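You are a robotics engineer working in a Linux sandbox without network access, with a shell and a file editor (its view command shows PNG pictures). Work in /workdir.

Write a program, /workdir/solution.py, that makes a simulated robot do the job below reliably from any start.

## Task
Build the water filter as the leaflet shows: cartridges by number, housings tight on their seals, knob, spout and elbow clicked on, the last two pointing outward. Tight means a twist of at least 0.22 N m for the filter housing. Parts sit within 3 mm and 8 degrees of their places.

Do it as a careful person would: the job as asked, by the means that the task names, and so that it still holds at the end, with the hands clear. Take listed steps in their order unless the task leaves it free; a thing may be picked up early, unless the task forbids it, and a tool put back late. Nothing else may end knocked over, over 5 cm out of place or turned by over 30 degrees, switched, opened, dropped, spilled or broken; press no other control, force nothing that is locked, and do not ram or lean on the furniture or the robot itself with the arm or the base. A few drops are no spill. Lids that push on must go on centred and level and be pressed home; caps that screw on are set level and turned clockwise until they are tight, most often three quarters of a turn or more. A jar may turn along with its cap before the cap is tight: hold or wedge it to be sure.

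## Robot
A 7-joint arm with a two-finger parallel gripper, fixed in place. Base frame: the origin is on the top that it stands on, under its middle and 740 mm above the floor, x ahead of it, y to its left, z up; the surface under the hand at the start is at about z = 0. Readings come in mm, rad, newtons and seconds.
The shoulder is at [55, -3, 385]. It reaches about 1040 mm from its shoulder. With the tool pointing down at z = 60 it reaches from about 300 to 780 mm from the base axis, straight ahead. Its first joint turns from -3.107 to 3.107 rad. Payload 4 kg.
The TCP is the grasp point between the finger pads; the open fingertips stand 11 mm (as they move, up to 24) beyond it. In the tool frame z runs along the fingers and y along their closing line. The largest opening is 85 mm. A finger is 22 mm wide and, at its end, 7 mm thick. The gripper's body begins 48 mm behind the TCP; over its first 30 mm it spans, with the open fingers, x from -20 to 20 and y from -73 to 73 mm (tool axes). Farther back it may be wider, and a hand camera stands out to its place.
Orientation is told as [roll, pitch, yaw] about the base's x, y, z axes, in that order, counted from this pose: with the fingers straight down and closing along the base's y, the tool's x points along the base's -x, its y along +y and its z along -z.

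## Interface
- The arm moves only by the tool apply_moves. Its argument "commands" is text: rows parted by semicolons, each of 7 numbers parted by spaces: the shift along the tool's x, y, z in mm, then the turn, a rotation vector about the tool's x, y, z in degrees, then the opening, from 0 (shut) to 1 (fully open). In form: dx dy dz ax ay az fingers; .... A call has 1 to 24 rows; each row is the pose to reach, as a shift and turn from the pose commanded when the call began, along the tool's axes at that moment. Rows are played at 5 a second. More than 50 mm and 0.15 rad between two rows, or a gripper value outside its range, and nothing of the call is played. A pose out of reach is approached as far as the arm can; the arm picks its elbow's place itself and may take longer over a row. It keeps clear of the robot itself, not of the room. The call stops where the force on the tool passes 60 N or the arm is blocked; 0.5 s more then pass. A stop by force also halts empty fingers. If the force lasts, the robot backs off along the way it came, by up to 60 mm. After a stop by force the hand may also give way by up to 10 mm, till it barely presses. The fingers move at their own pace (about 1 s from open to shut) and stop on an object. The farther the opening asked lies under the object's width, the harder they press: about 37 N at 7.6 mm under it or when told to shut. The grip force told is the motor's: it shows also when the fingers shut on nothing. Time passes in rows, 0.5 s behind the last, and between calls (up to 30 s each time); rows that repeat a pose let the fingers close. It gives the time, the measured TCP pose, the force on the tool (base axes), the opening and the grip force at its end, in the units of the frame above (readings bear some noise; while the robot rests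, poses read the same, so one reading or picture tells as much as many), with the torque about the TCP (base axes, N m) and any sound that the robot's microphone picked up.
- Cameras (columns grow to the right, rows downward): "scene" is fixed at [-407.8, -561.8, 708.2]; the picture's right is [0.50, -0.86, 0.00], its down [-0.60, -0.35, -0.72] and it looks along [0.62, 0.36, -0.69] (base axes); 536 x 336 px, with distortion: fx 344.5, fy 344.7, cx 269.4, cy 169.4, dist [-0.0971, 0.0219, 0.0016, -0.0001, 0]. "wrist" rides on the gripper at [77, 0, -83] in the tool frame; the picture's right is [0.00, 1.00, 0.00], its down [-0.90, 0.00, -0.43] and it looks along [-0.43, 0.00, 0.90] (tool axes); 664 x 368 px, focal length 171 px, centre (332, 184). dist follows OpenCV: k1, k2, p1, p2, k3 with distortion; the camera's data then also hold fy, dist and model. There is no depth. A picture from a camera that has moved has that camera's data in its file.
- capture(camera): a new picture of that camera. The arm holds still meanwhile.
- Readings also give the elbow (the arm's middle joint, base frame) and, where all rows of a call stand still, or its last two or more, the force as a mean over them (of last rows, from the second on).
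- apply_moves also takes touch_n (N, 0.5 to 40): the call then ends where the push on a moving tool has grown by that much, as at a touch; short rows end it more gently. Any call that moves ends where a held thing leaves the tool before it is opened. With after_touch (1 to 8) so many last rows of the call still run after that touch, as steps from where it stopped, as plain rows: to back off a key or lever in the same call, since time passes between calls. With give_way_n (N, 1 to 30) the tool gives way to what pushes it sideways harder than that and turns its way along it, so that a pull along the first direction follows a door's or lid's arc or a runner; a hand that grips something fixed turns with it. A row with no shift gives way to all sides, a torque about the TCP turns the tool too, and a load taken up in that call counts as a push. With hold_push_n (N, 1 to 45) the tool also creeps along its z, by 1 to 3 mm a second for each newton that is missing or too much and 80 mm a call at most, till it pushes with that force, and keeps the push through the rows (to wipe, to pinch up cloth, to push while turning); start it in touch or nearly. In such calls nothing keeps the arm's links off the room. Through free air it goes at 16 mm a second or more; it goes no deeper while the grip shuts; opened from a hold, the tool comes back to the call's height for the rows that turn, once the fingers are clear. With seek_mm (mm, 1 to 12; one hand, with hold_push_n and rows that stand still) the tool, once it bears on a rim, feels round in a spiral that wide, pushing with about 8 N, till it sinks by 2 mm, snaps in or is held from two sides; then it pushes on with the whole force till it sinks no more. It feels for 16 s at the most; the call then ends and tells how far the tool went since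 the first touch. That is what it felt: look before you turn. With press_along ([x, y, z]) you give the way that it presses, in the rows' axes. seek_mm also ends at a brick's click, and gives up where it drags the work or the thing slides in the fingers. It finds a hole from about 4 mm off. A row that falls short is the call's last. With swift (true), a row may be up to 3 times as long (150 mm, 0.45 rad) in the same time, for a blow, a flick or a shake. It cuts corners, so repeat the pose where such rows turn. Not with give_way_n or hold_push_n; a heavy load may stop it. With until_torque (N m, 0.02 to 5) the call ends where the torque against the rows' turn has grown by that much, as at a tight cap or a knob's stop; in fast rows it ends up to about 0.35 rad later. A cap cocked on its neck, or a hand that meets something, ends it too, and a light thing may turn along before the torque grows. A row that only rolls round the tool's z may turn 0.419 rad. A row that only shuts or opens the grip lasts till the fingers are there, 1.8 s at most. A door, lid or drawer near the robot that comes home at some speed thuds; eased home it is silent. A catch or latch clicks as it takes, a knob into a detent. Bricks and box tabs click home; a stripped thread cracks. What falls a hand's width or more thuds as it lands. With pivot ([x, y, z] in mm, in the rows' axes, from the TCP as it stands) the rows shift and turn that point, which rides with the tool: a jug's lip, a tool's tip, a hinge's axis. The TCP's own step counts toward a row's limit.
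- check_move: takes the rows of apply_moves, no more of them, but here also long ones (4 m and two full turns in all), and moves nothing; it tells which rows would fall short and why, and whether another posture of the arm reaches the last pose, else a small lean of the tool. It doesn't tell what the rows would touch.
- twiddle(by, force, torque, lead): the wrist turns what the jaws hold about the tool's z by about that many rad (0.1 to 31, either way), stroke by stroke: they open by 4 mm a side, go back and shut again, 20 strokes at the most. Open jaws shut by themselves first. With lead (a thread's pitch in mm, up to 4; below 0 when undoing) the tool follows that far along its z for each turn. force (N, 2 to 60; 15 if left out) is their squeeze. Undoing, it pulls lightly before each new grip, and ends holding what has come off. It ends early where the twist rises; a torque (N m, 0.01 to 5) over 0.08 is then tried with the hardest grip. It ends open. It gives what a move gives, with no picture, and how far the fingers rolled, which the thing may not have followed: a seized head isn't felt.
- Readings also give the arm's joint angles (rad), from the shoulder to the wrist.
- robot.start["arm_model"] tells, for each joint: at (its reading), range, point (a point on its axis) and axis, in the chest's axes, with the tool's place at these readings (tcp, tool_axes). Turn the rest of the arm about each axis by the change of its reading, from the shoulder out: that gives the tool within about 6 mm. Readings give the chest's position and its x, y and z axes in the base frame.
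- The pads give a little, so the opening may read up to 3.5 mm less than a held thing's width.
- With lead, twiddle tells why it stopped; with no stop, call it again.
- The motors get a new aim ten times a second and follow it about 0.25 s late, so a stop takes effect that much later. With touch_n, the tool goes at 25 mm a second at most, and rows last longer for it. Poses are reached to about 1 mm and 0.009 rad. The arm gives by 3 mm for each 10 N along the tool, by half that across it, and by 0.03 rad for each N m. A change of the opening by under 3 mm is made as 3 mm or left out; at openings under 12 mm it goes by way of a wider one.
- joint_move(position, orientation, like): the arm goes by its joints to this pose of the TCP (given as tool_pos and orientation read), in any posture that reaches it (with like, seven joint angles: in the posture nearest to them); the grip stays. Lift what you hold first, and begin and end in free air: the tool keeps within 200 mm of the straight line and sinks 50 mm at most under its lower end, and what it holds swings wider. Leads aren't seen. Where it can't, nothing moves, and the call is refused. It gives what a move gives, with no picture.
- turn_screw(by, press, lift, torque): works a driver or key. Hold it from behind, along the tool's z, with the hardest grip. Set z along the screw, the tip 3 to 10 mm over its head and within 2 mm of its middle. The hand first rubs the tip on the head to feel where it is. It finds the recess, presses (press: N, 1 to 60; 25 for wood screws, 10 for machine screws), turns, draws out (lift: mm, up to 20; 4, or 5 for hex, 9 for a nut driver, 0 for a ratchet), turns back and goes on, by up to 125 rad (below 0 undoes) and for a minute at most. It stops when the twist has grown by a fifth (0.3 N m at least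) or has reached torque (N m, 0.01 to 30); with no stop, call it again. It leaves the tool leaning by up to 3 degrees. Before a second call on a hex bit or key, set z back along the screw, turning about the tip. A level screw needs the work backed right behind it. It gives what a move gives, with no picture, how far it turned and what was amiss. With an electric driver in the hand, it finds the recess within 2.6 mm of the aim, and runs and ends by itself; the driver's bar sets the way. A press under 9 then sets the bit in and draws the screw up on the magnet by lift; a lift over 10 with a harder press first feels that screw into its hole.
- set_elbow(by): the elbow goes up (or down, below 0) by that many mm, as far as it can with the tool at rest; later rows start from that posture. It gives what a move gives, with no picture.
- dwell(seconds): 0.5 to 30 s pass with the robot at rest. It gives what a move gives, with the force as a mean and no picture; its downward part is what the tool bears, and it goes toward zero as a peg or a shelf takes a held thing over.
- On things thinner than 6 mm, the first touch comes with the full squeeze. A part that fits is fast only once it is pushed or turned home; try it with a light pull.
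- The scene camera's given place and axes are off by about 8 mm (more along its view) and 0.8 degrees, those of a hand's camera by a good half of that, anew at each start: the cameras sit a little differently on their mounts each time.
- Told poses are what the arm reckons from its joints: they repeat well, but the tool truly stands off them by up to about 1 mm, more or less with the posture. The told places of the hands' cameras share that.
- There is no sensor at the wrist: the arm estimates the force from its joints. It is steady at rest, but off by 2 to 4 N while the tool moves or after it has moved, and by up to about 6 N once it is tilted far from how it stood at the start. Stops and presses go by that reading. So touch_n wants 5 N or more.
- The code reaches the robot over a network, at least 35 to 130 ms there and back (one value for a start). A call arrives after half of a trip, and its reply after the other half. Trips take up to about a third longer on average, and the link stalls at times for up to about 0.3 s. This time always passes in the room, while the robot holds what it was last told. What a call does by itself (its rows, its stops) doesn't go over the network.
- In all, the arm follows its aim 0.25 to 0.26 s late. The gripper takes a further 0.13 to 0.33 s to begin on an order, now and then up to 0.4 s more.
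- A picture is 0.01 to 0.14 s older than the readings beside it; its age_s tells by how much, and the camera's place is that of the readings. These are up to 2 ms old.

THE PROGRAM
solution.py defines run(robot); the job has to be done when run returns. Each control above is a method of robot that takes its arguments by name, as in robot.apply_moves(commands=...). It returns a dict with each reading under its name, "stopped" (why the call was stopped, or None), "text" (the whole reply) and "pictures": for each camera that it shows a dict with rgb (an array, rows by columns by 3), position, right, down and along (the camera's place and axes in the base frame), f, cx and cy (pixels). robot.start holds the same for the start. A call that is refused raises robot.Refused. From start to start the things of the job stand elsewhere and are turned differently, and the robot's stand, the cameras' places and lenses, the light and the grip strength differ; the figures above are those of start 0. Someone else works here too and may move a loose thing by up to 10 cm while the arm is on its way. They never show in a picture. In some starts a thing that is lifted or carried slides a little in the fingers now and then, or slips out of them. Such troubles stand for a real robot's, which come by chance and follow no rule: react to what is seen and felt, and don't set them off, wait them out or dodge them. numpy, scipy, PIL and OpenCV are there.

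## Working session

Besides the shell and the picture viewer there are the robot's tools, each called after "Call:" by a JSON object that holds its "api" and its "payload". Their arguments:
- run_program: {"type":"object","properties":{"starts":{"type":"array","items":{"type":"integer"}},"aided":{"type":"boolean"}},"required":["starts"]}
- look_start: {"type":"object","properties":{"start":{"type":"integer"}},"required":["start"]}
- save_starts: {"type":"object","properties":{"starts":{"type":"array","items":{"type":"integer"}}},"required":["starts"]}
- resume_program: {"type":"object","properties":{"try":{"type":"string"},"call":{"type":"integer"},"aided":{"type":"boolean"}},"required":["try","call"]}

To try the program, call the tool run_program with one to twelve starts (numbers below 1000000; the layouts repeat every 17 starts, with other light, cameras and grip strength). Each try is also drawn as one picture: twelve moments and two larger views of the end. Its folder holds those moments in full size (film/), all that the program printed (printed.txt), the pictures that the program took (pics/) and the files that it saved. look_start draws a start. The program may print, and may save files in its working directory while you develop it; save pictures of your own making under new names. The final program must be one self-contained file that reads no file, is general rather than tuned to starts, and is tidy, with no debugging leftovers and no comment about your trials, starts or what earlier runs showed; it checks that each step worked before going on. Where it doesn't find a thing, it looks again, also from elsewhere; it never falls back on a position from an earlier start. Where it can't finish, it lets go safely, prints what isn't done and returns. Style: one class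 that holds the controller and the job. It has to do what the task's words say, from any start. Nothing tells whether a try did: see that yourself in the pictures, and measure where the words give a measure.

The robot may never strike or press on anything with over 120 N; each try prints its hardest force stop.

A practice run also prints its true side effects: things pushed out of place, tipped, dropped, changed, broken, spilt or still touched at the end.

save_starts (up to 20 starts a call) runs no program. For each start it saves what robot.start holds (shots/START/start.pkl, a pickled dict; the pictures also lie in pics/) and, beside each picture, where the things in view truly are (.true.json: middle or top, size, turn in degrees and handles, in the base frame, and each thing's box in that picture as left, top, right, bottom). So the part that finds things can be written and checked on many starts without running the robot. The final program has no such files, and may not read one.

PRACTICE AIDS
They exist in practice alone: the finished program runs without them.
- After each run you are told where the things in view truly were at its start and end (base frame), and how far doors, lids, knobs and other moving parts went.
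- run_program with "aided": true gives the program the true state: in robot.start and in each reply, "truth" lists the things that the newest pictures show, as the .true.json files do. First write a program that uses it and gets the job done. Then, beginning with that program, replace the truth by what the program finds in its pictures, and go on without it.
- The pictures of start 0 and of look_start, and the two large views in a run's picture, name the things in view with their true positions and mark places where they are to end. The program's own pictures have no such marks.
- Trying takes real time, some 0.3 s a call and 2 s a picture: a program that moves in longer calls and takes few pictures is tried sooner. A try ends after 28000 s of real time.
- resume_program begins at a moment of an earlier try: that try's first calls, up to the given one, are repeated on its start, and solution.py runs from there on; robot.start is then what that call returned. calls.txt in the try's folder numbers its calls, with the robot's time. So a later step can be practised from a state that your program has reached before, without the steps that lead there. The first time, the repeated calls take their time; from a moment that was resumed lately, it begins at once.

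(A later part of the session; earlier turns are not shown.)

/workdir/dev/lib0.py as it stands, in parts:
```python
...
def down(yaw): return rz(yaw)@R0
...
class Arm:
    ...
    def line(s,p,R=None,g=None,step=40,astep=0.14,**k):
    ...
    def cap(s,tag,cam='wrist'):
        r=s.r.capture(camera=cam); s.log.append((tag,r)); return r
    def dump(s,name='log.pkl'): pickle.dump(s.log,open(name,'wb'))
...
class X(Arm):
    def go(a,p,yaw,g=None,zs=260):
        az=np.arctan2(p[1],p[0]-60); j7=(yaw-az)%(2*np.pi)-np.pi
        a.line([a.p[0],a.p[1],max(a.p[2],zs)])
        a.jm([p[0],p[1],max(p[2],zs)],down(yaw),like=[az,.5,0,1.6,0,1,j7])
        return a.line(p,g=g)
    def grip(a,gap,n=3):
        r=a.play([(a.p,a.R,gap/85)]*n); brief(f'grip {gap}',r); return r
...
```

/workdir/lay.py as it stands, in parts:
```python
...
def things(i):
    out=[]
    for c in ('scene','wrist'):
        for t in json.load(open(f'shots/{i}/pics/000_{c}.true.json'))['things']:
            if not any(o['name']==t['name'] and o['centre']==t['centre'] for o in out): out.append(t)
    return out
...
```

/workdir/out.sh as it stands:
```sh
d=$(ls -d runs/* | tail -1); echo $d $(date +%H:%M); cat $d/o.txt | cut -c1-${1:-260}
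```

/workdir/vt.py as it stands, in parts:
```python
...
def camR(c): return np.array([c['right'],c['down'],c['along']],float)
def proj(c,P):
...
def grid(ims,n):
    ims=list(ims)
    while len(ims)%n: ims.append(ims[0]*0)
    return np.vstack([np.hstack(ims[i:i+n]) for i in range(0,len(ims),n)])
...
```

```bash
cd /workdir; sh out.sh 370
```

```text
runs/009_start1 04:23
z 167.0 | p 498 -134.6 168.2 yaw -0.79 F -1.9 1.1 1.8 M -0.04 -0.1 0.12 g 55.7 36.3 
tw 180.7 12.4 | p 498 -135.5 164.8 yaw 0.49 F 0.6 0.3 -1.9 M -0.06 0.1 -0.04 g 69.2 0.0 fingers rolled=4.992 strokes=2
    turned filter housing [498.0, -135.0, 108.0] yaw -39.0 tilt 0 [51.0, 166.0]
    turned base [436.0, -77.0, 34.0] yaw -49.0 tilt 0 [0.0, 68.0]
tw 212.6 26.1 | p 498.3 -134.4 163.2 yaw 1.79 F 0.6 0.7 -0.3 M -0.2 0.21 0.01 g 69.2 0.1 fingers rolled=4.992 strokes=3
    turned filter housing [498.0, -135.0, 106.0] yaw 35.0 tilt 0 [48.0, 163.0]
    turned base [436.0, -77.0, 34.0] yaw -49.0 tilt 0 [0.0, 68.0]
tw 239.3 25.9 | p 497.8 -135 162 yaw 2.16 F 0.9 0.3 -1.3 M -0.09 0.25 -0.04 g 69.2 0.2 stopped=the twist at the wrist rose to the torque asked for fingers rolled=2.775 strokes=4
    turned filter housing [498.0, -136.0, 104.0] yaw -121.0 tilt 0 [47.0, 162.0]
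    turned base [436.0, -77.0, 34.0] yaw -49.0 tilt 0 [0.0, 68.0]
tw 251.4 11.2 | p 497.8 -135 162.1 yaw 2.14 F 2 -0.4 -1.5 M -0.05 0.4 -0.02 g 69.2 0.0 stopped=the twist at the wrist rose to the torque asked for fingers rolled=0.0 strokes=2
    turned filter housing [498.0, -136.0, 104.0] yaw -121.0 tilt 0 [47.0, 162.0]
    turned base [436.0, -77.0, 34.0] yaw -49.0 tilt 0 [0.0, 68.0]
grip 75 | p 497.7 -135 162 yaw 2.14 F 2 -0.5 -1.6 M -0.05 0.4 -0.02 g 75.2 0.0 
z 220.0 | p 497.6 -135 220.3 yaw 2.14 F 0.1 0 -1.4 M -0.02 0.03 -0.06 g 75.2 0.0 
z 36.0 | p 370.9 230.9 36.5 yaw -1.75 F 0.3 1.5 -1.3 M -0.26 0.03 -0.04 g 45.2 0.1 
grip 0 | p 371.2 231.2 36.4 yaw -1.75 F 0.4 2.7 -2.5 M -0.45 0.1 -0.05 g 27.6 36.5 
z 230.0 | p 370.6 231.2 230.6 yaw -1.75 F 0.7 -0.1 -1 M -0.03 0.14 -0.01 g 27.6 37.2 
    lift flow knob [371.0, 231.0, 207.0] yaw -34.0 tilt 0 [194.0, 220.0]
z 96.0 | p 513.2 -203.3 95.9 yaw 2.30 F 0 -0.9 -1.4 M 0.06 0.07 -0.06 g 27.6 36.7 
    over flow knob [513.0, -204.0, 73.0] yaw -165.0 tilt 0 [60.0, 86.0]
z 85.0 | p 512.8 -204 85.2 yaw 2.30 F -1.7 -0.5 -1.7 M -0.09 -0.03 0 g 27.6 37.7 
grip 36 | p 513.3 -203.6 85.1 yaw 2.30 F -0.1 0.2 -1.2 M -0.04 0.06 -0.06 g 36.5 0.1 
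    open flow knob [512.0, -204.0, 56.0] yaw -163.0 tilt 0 [43.0, 69.0]
z 105.0 | p 512.8 -203.3 104.7 yaw 2.30 F 0.1 0.5 -2.2 M -0.1 0.08 -0.04 g 36.5 0.0 
grip 0 | p 512.8 -203.4 104.6 yaw 2.30 F 0.2 0.5 -2.1 M -0.1 0.11 -0.04 g 0.0 29.7 
    open flow knob [512.0, -204.0, 56.0] yaw -163.0 tilt 0 [43.0, 69.0]
z 94.7 | p 513.3 -203.3 94.6 yaw 2.30 F -0.6 0.2 -2.1 M -0.08 -0.12 -0.11 g 0.0 29.8 
z 92.7 | p 513.7 -203.5 93.8 yaw 2.30 F -0.5 0.5 1.7 M -0.09 -0.05 -0.06 g 0.0 27.0 
z 90.7 | p 513.8 -203.7 93.7 yaw 2.30 F -1.6 0.9 5.5 M -0.07 -0.02 -0.08 g 0.0 27.1 
z 88.7 | p 513.8 -203.7 93.6 yaw 2.30 F -1.5 1.6 8.8 M -0.06 -0.01 -0.08 g 0.0 26.9 
z 86.7 | p 514 -203.7 93.5 yaw 2.30 F -4.1 2.6 12.8 M -0.06 0.1 -0.06 g 0.0 27.2 
z 84.7 | p 513.9 -203.7 93.4 yaw 2.30 F -4 3.1 16 M -0.05 0.09 -0.07 g 0.0 27.0 
z 82.7 | p 513.7 -203.7 92.6 yaw 2.30 F -6.6 2.4 18.3 M 0.11 0.21 -0.1 g 0.0 27.3 heard=snap
z 80.7 | p 513.8 -203.7 92.5 yaw 2.30 F -7.9 2.9 22.4 M 0.12 0.25 -0.1 g 0.0 26.7 
z 130.0 | p 513.5 -204.2 129.8 yaw 2.30 F 0.4 1.1 -2 M -0.14 0.11 -0.12 g 0.0 29.4 
    after flow knob [512.0, -205.0, 55.0] yaw -163.0 tilt 0 [42.0, 68.0]
    after base [436.0, -77.0, 34.0] yaw -49.0 tilt 0 [0.0, 68.0]
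```

Call:
{"api": "save_starts", "payload": {"starts": [17,18,19,20,21,22,23,24,25,26,27,28,29,30,31,32,33,34,35]}}

```text
shots/17: start.pkl, pics/000_scene.true.json, pics/000_wrist.true.json
shots/18: start.pkl, pics/000_scene.true.json, pics/000_wrist.true.json
shots/19: start.pkl, pics/000_scene.true.json, pics/000_wrist.true.json
shots/20: start.pkl, pics/000_scene.true.json, pics/000_wrist.true.json
shots/21: start.pkl, pics/000_scene.true.json, pics/000_wrist.true.json
shots/22: start.pkl, pics/000_scene.true.json, pics/000_wrist.true.json
shots/23: start.pkl, pics/000_scene.true.json, pics/000_wrist.true.json
shots/24: start.pkl, pics/000_scene.true.json, pics/000_wrist.true.json
shots/25: start.pkl, pics/000_scene.true.json, pics/000_wrist.true.json
shots/26: start.pkl, pics/000_scene.true.json, pics/000_wrist.true.json
shots/27: start.pkl, pics/000_scene.true.json, pics/000_wrist.true.json
shots/28: start.pkl, pics/000_scene.true.json, pics/000_wrist.true.json
shots/29: start.pkl, pics/000_scene.true.json, pics/000_wrist.true.json
shots/30: start.pkl, pics/000_scene.true.json, pics/000_wrist.true.json
shots/31: start.pkl, pics/000_scene.true.json, pics/000_wrist.true.json
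shots/32: start.pkl, pics/000_scene.true.json, pics/000_wrist.true.json
shots/33: start.pkl, pics/000_scene.true.json, pics/000_wrist.true.json
shots/34: start.pkl, pics/000_scene.true.json, pics/000_wrist.true.json
shots/35: start.pkl, pics/000_scene.true.json, pics/000_wrist.true.json
```

```bash
cd /workdir; python3 -c "
from vt import *
from lay import things
ims=[]
for i in range(36):
    s=pickle.load(open(f'shots/{i}/start.pkl','rb'))
    a=cv2.resize(s['pictures']['wrist']['rgb'][:,:,::-1],None,fx=.45,fy=.45,interpolation=cv2.INTER_AREA); cv2.putText(a,str(i),(5,20),0,0.6,(0,255,255),2); ims.append(a)
    if i>=17 and i<22: print(i,s['tool_pos'],[t['centre'] for t in things(i)[:13:4]],[t['centre'] for t in things(i-17)[:13:4]])
cv2.imwrite('v/a.png',grid(ims,6))
"
```

```text
17 [-76.9, -445.4, 340.7] [[110.0, -240.0, 34.0], [256.0, -44.0, 50.0], [-21.0, -470.0, 58.0], [305.0, -192.0, 13.0]] [[110.0, -240.0, 34.0], [256.0, -44.0, 50.0], [-21.0, -470.0, 58.0], [305.0, -192.0, 13.0]]
18 [314.1, -281.2, 275.6] [[436.0, -77.0, 34.0], [238.0, 28.0, 50.0], [653.0, -259.0, 58.0], [371.0, 231.0, 13.0]] [[436.0, -77.0, 34.0], [238.0, 28.0, 50.0], [653.0, -259.0, 58.0], [371.0, 231.0, 13.0]]
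19 [169.7, -427.5, 327.9] [[357.0, -251.0, 34.0], [602.0, -105.0, 50.0], [37.0, -246.0, 58.0], [716.0, -192.0, 13.0]] [[357.0, -251.0, 34.0], [602.0, -105.0, 50.0], [37.0, -246.0, 58.0], [716.0, -192.0, 13.0]]
20 [536.2, 89.7, 312.8] [[495.0, -75.0, 34.0], [237.0, -69.0, 50.0], [691.0, -280.0, 58.0], [270.0, 178.0, 13.0]] [[495.0, -75.0, 34.0], [237.0, -69.0, 50.0], [691.0, -280.0, 58.0], [270.0, 178.0, 13.0]]
21 [382.1, 386.8, 318.6] [[413.0, -97.0, 34.0], [243.0, 50.0, 50.0], [667.0, -202.0, 58.0], [213.0, 269.0, 13.0]] [[413.0, -97.0, 34.0], [243.0, 50.0, 50.0], [667.0, -202.0, 58.0], [213.0, 269.0, 13.0]]
```

View /workdir/v/a.png

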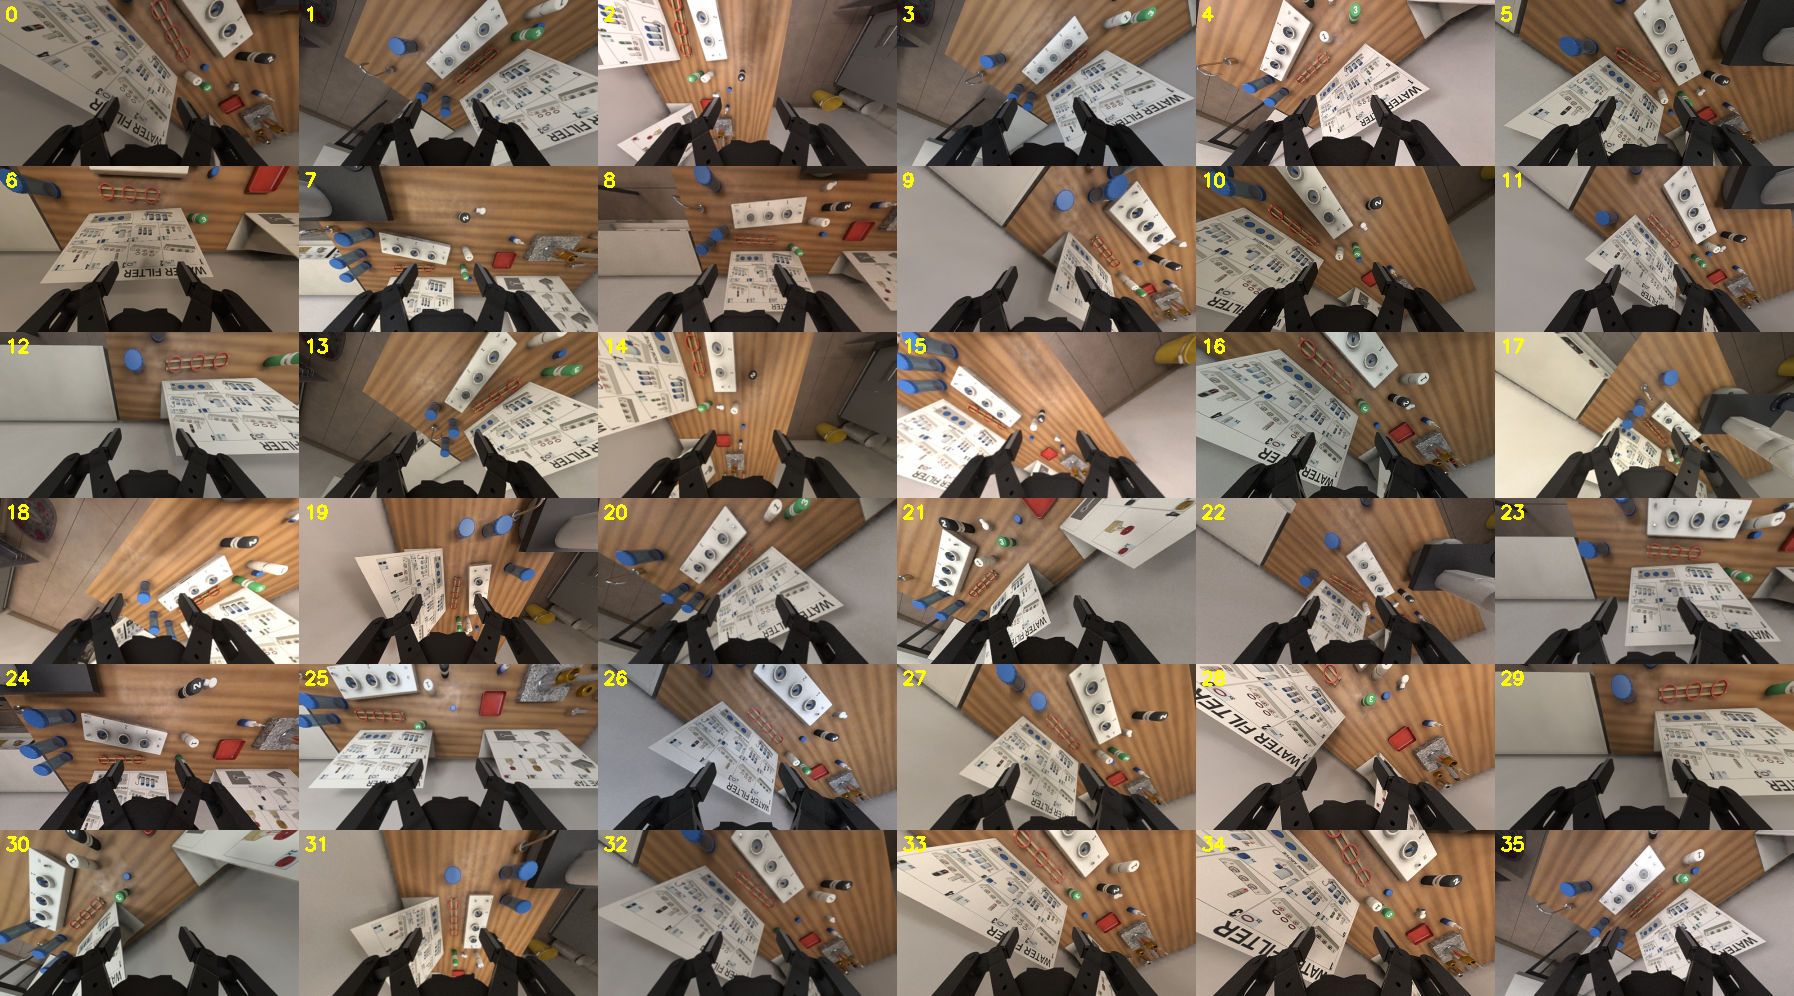

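```bash
cd /workdir; cat > dev/e7.py <<'E'
import sys
def run(robot):
    sys.stdout=open('o.txt','w',buffering=1)
    a=X(robot); c=robot.start['pictures']['scene']
    cp=np.array(c['position']); al=np.array(c['along']); dn=np.array(c['down']); rt=np.array(c['right'])
    a.line(a.p+[0,0,60])
    z=np.array([0,0,-1.])
    for yaw,gap in ((0.1,85),(np.pi/2,85),(np.pi/2,10),(np.pi,10)):
        R=down(yaw)
        p=np.array([510,-480,450.])
        a.go(p,yaw,g=gap/85,zs=400); a.grip(gap); a.cap('s','scene'); a.cap('w')
    a.dump()
E
cat dev/lib0.py dev/e7.py > solution.py
cat > t2.py <<'E'
from vt import *
import glob
from scipy.spatial.transform import Rotation as Rot
L=pickle.load(open(sorted(glob.glob('runs/*'))[-1]+'/log.pkl','rb'))
ims=[]
for k,(t,r) in enumerate(L[::2]):
    c=r['pictures']['scene']; w=L[2*k+1][1]['pictures']['wrist']
    Rc=np.array([[0,1,0],[-0.9032,0,-0.4291],[-0.4291,0,0.9032]]).T
    R=camR(w).T@Rc.T; p=np.array(w['position'])-R@[77,0,-83]
    ax=R[:,0] if k in(0,3) else R[:,1]
    u,v=np.meshgrid((np.arange(480)-240)*.5,np.arange(520)*.5-220)
    uv=proj(c,p+u[...,None]*ax+v[...,None]*R[:,2]).astype(np.float32)
    a=cv2.remap(np.ascontiguousarray(c['rgb'][:,:,::-1]),uv[...,0],uv[...,1],cv2.INTER_CUBIC); a=(255*(a/255)**.6).astype(np.uint8)
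    for i in range(0,520,40):
        for j in range(0,480,40): cv2.drawMarker(a,(j,i),(0,0,255) if (j==240 or i==440) else (0,255,0),0,5)
    ims.append(a)
cv2.imwrite('v/a.png',np.hstack(ims)); print(L[0][1].keys())
E
```

```text
(no output)
```

Call:
{"api": "run_program", "payload": {"starts": [1], "aided": true}}

```text
start 1: the program crashed; ended at 2 s after 3 calls; force stops 0; side effects: none; picture: runs/011_start1/film.png
truly, at the start (base frame, mm): water filter base middle [436.0, -77.0, 34.0], turned -49.0 degrees; housing seal middle [473.0, 58.0, 19.0], turned -46.0 degrees; sediment cartridge middle [328.0, 183.0, 50.0], turned -75.0 degrees; housing seal middle [535.0, -7.0, 19.0], turned -46.0 degrees; carbon cartridge middle [238.0, 28.0, 50.0], turned 37.0 degrees; housing seal middle [598.0, -72.0, 19.0], turned -46.0 degrees; mineral cartridge middle [402.0, 153.0, 50.0], turned 132.0 degrees; filter housing middle [441.0, -307.0, 58.0], turned -142.0 degrees; filter housing middle [653.0, -259.0, 58.0], turned -44.0 degrees; filter housing middle [742.0, -153.0, 58.0], turned -17.0 degrees; gooseneck spout middle [529.0, -436.0, 65.0], turned -152.0 degrees; inlet elbow middle [154.0, 224.0, 18.0], turned 155.0 degrees; flow knob middle [371.0, 231.0, 13.0], turned -34.0 degrees; seal rest middle [535.0, -7.0, 8.0], turned -46.0 degrees; leaflet middle [667.0, 147.0, 133.0], turned -45.0 degrees
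truly, at the end (base frame, mm): water filter base middle [436.0, -77.0, 34.0], turned -49.0 degrees; housing seal middle [473.0, 58.0, 19.0], turned -46.0 degrees; sediment cartridge middle [328.0, 183.0, 50.0], turned -75.0 degrees; housing seal middle [535.0, -7.0, 19.0], turned -46.0 degrees; carbon cartridge middle [238.0, 28.0, 50.0], turned 37.0 degrees; housing seal middle [598.0, -72.0, 19.0], turned -46.0 degrees; mineral cartridge middle [402.0, 153.0, 50.0], turned 132.0 degrees; filter housing middle [441.0, -307.0, 58.0], turned -142.0 degrees; filter housing middle [653.0, -259.0, 58.0], turned -44.0 degrees; filter housing middle [742.0, -153.0, 58.0], turned -17.0 degrees; gooseneck spout middle [529.0, -436.0, 65.0], turned -152.0 degrees; inlet elbow middle [154.0, 224.0, 18.0], turned 155.0 degrees; flow knob middle [371.0, 231.0, 13.0], turned -34.0 degrees; seal rest middle [535.0, -7.0, 8.0], turned -46.0 degrees; leaflet middle [667.0, 147.0, 133.0], turned -45.0 degrees
Traceback (most recent call last):
  File "solution.py", line 90, in run
    a.go(p,yaw,g=gap/85,zs=400); a.grip(gap); a.cap('s','scene'); a.cap('w')
    ~~~~^^^^^^^^^^^^^^^^^^^^^^^
  File "solution.py", line 60, in go
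    a.jm([p[0],p[1],max(p[2],zs)],down(yaw),like=[az,.5,0,1.6,0,1,j7])
    ~~~~^^^^^^^^^^^^^^^^^^^^^^^^^^^^^^^^^^^^^^^^^^^^^^^^^^^^^^^^^^^^^^
  File "solution.py", line 37, in jm
    s.last=s.r.joint_move(position=[float(x) for x in p],orientation=[float(x) for x in o],**k)
           ~~~~~~~~~~~~~~^^^^^^^^^^^^^^^^^^^^^^^^^^^^^^^^^^^^^^^^^^^^^^^^^^^^^^^^^^^^^^^^^^^^^^
Refused: it found no way there; nothing moved
```

```bash
cd /workdir; python3 t2.py
```

```text
Traceback (most recent call last):
  File "/workdir/t2.py", line 4, in <module>
    L=pickle.load(open(sorted(glob.glob('runs/*'))[-1]+'/log.pkl','rb'))
                  ~~~~^^^^^^^^^^^^^^^^^^^^^^^^^^^^^^^^^^^^^^^^^^^^^^^^^
FileNotFoundError: [Errno 2] No such file or directory: 'runs/011_start1/log.pkl'
```

View /workdir/v/a.png

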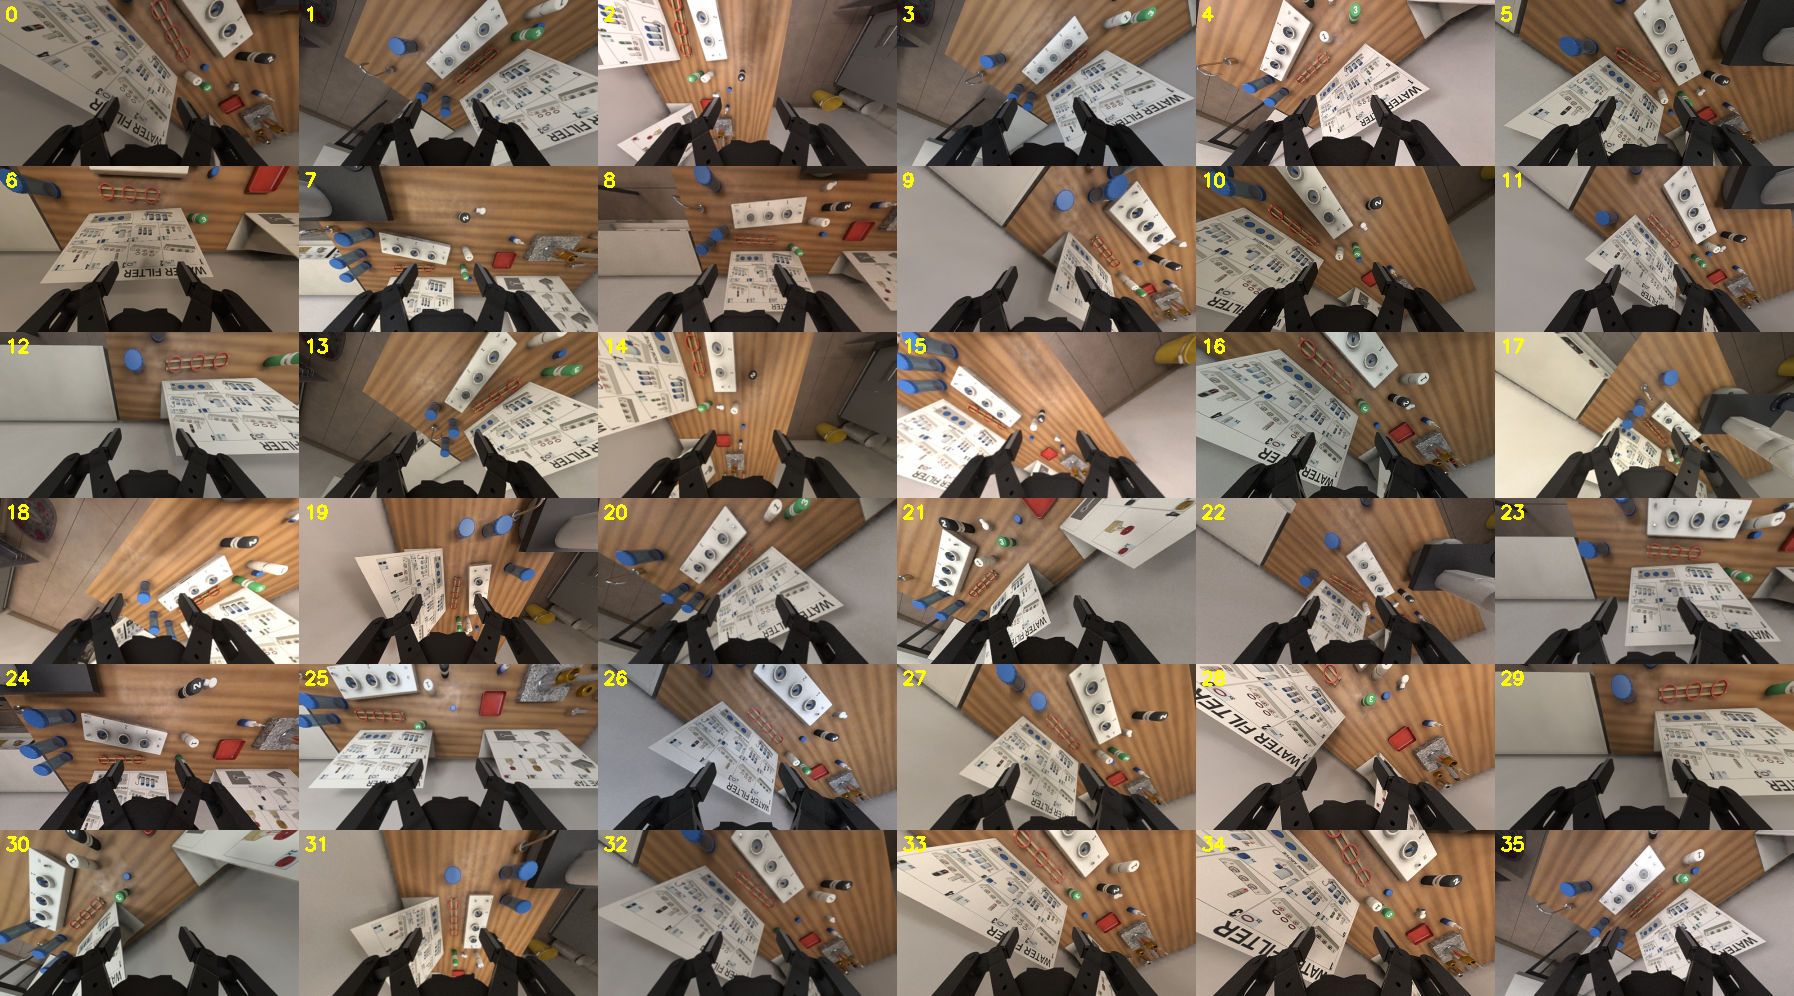

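```bash
cd /workdir && ls && cat dev/lib0.py && cat vt.py && cat lay.py
```

```text
dev
fitbase.py
lay.py
lay.txt
mont.py
out.sh
p1.npy
pics
runs
shots
solution.py
start0
t1.py
t2.py
v
vt.py
import numpy as np, cv2, pickle, time
from scipy.spatial.transform import Rotation as Rot
R0=np.diag([-1.,1.,-1.])
def rz(a): return Rot.from_rotvec([0,0,a]).as_matrix()
def down(yaw): return rz(yaw)@R0
CAM_P=np.array([77.,0,-83.]); CAM_R=np.array([[0,1,0],[-0.9032,0,-0.4291],[-0.4291,0,0.9032]]).T
class Arm:
    def __init__(s,robot):
        s.r=robot; s.last=robot.start; s.sync(); s.g=min(1,robot.start['finger_gap']/85); s.log=[]
    def meas(s):
        return np.array(s.last['tool_pos'],float), Rot.from_euler('xyz',s.last['orientation']).as_matrix()@R0
    def sync(s): s.p,s.R=s.meas()
    def rows(s,poses):
        out=[]
        for p,R,g in poses:
            d=s.R.T@(np.asarray(p)-s.p); a=np.degrees(Rot.from_matrix(s.R.T@R).as_rotvec())
            out.append(' '.join('%.3f'%v for v in (*d,*a,g)))
        return '; '.join(out)
    def play(s,poses,**k):
        s.last=s.r.apply_moves(commands=s.rows(poses),**k)
        s.p,s.R,s.g=np.array(poses[-1][0],float),poses[-1][1],poses[-1][2]
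        if s.last['stopped'] or 'out of reach' in s.last['text']:
            s.sync()
        return s.last
    def line(s,p,R=None,g=None,step=40,astep=0.14,**k):
        p=np.asarray(p,float); R=s.R if R is None else R; g=s.g if g is None else g
        rv=Rot.from_matrix(s.R.T@R).as_rotvec()
        n=int(max(1,np.ceil(np.linalg.norm(p-s.p)/step),np.ceil(np.linalg.norm(rv)/astep)))
        poses=[(s.p+(p-s.p)*i/n,s.R@Rot.from_rotvec(rv*i/n).as_matrix(),g) for i in range(1,n+1)]
        for i in range(0,n,20):
            r=s.play(poses[i:i+20],**k)
            if r['stopped']: break
        return s.last
    def jm(s,p,R,like=None):
        o=Rot.from_matrix(R@R0.T).as_euler('xyz')
        k={} if like is None else {'like':[float(x) for x in like]}
        s.last=s.r.joint_move(position=[float(x) for x in p],orientation=[float(x) for x in o],**k)
        s.p,s.R=np.array(p,float),R
        return s.last
    def cap(s,tag,cam='wrist'):
        r=s.r.capture(camera=cam); s.log.append((tag,r)); return r
    def dump(s,name='log.pkl'): pickle.dump(s.log,open(name,'wb'))
def cam_pose(eye,target,up=(0,0,1),flip=False):
    z=np.asarray(target,float)-eye; z/=np.linalg.norm(z)
    x=np.cross(z,up); x/=np.linalg.norm(x); y=np.cross(z,x)
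    if flip: x,y=-x,-y
    R=np.array([x,y,z]).T@CAM_R.T
    R=Rot.from_matrix(R).as_matrix()
    return eye-R@CAM_P,R
def tip(gap):
    s=np.sin(np.radians(-5.3))+gap/2/57.15
    return 11+57.15*(np.sqrt(1-s*s)-np.cos(np.radians(40.6)))*13/13.75
def brief(tag,r):
    skip=('text','truth','pictures','chest position','chest axes','elbow','joint angles',"joints allow a turn about the tool's z of")
    print(tag,' '.join(f'{k}={v}' for k,v in r.items() if k not in skip and v is not None))
class X(Arm):
    def go(a,p,yaw,g=None,zs=260):
        az=np.arctan2(p[1],p[0]-60); j7=(yaw-az)%(2*np.pi)-np.pi
        a.line([a.p[0],a.p[1],max(a.p[2],zs)])
        a.jm([p[0],p[1],max(p[2],zs)],down(yaw),like=[az,.5,0,1.6,0,1,j7])
        return a.line(p,g=g)
    def grip(a,gap,n=3):
        r=a.play([(a.p,a.R,gap/85)]*n); brief(f'grip {gap}',r); return r
    def z(a,z,tag='z',**k):
        r=a.line([a.p[0],a.p[1],z],**k); brief(f'{tag} {z:.1f}',r); return r
    def truth(a,tag,names):
        r=a.cap(tag); print(tag,[(t['name'],t['centre'],t['size'],t['yaw'],t['tilt'],t['foot_top_z']) for t in r['truth'] if any(n in t['name'] for n in names)]); return r
def brief(tag,r):
    skip=('text','truth','pictures','chest position','chest axes','elbow','joint angles',"joints allow a turn about the tool's z of",'time_s','orientation','mean force','tool_pos','force','moment','finger_gap','finger_force')
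    f=lambda v:' '.join('%g'%x for x in v)
    print(tag,'| p',f(r['tool_pos']),'yaw %.2f'%r['orientation'][2],'F',f(r['force']),'M',f(r['moment']),'g',r['finger_gap'],r['finger_force'],' '.join(f'{k}={v}' for k,v in r.items() if k not in skip and v is not None))
def near(a,tag,name,p=None):
    r=a.cap(tag); p=a.p if p is None else p
    T=[t for t in r['truth'] if name in t['name']]
    if T:
        t=min(T,key=lambda t:np.linalg.norm(np.array(t['centre'][:2])-p[:2])); print('   ',tag,name,t['centre'],'yaw',t['yaw'],'tilt',t['tilt'],t['foot_top_z']); return t
    print('   ',tag,'not seen')
X.near=near
def pad(): pass
import cv2,numpy as np,pickle
def camR(c): return np.array([c['right'],c['down'],c['along']],float)
def proj(c,P):
    P=np.asarray(P,float); q=(P-np.array(c['position']))@camR(c).T
    x=q[...,0]/q[...,2]; y=q[...,1]/q[...,2]
    if c.get('dist') is not None:
        k1,k2,p1,p2,k3=c['dist']; r2=x*x+y*y; s=1+k1*r2+k2*r2**2+k3*r2**3
        x,y=x*s+2*p1*x*y+p2*(r2+2*x*x),y*s+p1*(r2+2*y*y)+2*p2*x*y
    uv=np.stack([x*c['f']+c['cx'],y*c.get('fy',c['f'])+c['cy']],-1)
    uv[q[...,2]<1]=-1e4
    return uv
def ortho(c,z,ctr,w,h,res=1,yaw=0):
    u,v=np.meshgrid((np.arange(w)-w/2)*res,(h/2-np.arange(h))*res)
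    P=np.stack([ctr[0]+u*np.cos(yaw)-v*np.sin(yaw),ctr[1]+u*np.sin(yaw)+v*np.cos(yaw),np.full_like(u,z)],-1)
    uv=(proj(c,P)-0.5).astype(np.float32)
    return cv2.remap(np.ascontiguousarray(c['rgb'][:,:,::-1]),uv[...,0],uv[...,1],cv2.INTER_CUBIC)
def grid(ims,n):
    ims=list(ims)
    while len(ims)%n: ims.append(ims[0]*0)
    return np.vstack([np.hstack(ims[i:i+n]) for i in range(0,len(ims),n)])
def ray(c,uv):
    d=np.array([(uv[0]-c['cx'])/c['f'],(uv[1]-c['cy'])/c['f'],1])@camR(c); return np.array(c['position']),d/np.linalg.norm(d)
def tri(obs):
    A=0;b=0
    for c,uv in obs:
        o,d=ray(c,uv); M=np.eye(3)-np.outer(d,d); A=A+M;b=b+M@o
    return np.linalg.solve(A,b)
import json,pickle,numpy as np,cv2
def things(i):
    out=[]
    for c in ('scene','wrist'):
        for t in json.load(open(f'shots/{i}/pics/000_{c}.true.json'))['things']:
            if not any(o['name']==t['name'] and o['centre']==t['centre'] for o in out): out.append(t)
    return out
if __name__=='__main__':
  tiles=[]
  for i in range(17):
    T=things(i)
    b=[t for t in T if t['name']=='water filter base'][0]
    a=np.radians(b['yaw']);R=np.array([[np.cos(a),np.sin(a)],[-np.sin(a),np.cos(a)]])
    print('---',i,'base',b['centre'],b['yaw'],'robot in base',(R@(-np.array(b['centre'][:2]))).round())
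    im=np.full((500,500,3),255,np.uint8)
    P=lambda p:(int(250-p[1]/3.2),int(330-p[0]/3.2))
    for r in (200,300,780): cv2.circle(im,P((0,0)),int(r/3.2),(200,200,200),1)
    for t in T:
        c=np.array(t['centre'])
        print('  %-20s'%t['name'],c,t['size'],t['yaw'],t['tilt'],'r=%d'%np.hypot(*c[:2]),'rel',(R@(c[:2]-b['centre'][:2])).round(), {k:v for k,v in t.items() if k not in('name','centre','size','yaw','tilt','foot_top_z','box')})
        a2=np.radians(t['yaw']);u=np.array([np.cos(a2),np.sin(a2)]);v=np.array([-u[1],u[0]])
        pts=[P(c[:2]+u*sx*t['size'][0]/2+v*sy*t['size'][1]/2) for sx,sy in((1,1),(1,-1),(-1,-1),(-1,1))]
        cv2.polylines(im,[np.array(pts)],True,(0,0,0),1)
        cv2.putText(im,t['name'].split()[-1][:3] if 'cart' not in t['name'] else t['name'][:3],P(c),0,0.35,(0,0,255),1)
    s=pickle.load(open(f'shots/{i}/start.pkl','rb'))
    cv2.circle(im,P(s['tool_pos']),4,(255,0,0),-1)
    cv2.circle(im,P((0,0)),3,(0,128,0),-1)
    cv2.putText(im,str(i),(5,20),0,0.7,(0,0,0),2)
    tiles.append(im[40:480])
  tiles.append(tiles[0]*0)
  for n in range(2):
    cv2.imwrite(f'v/lay{n}.png',np.vstack([np.hstack(tiles[n*9+r*3:n*9+r*3+3]) for r in range(3)]))
```

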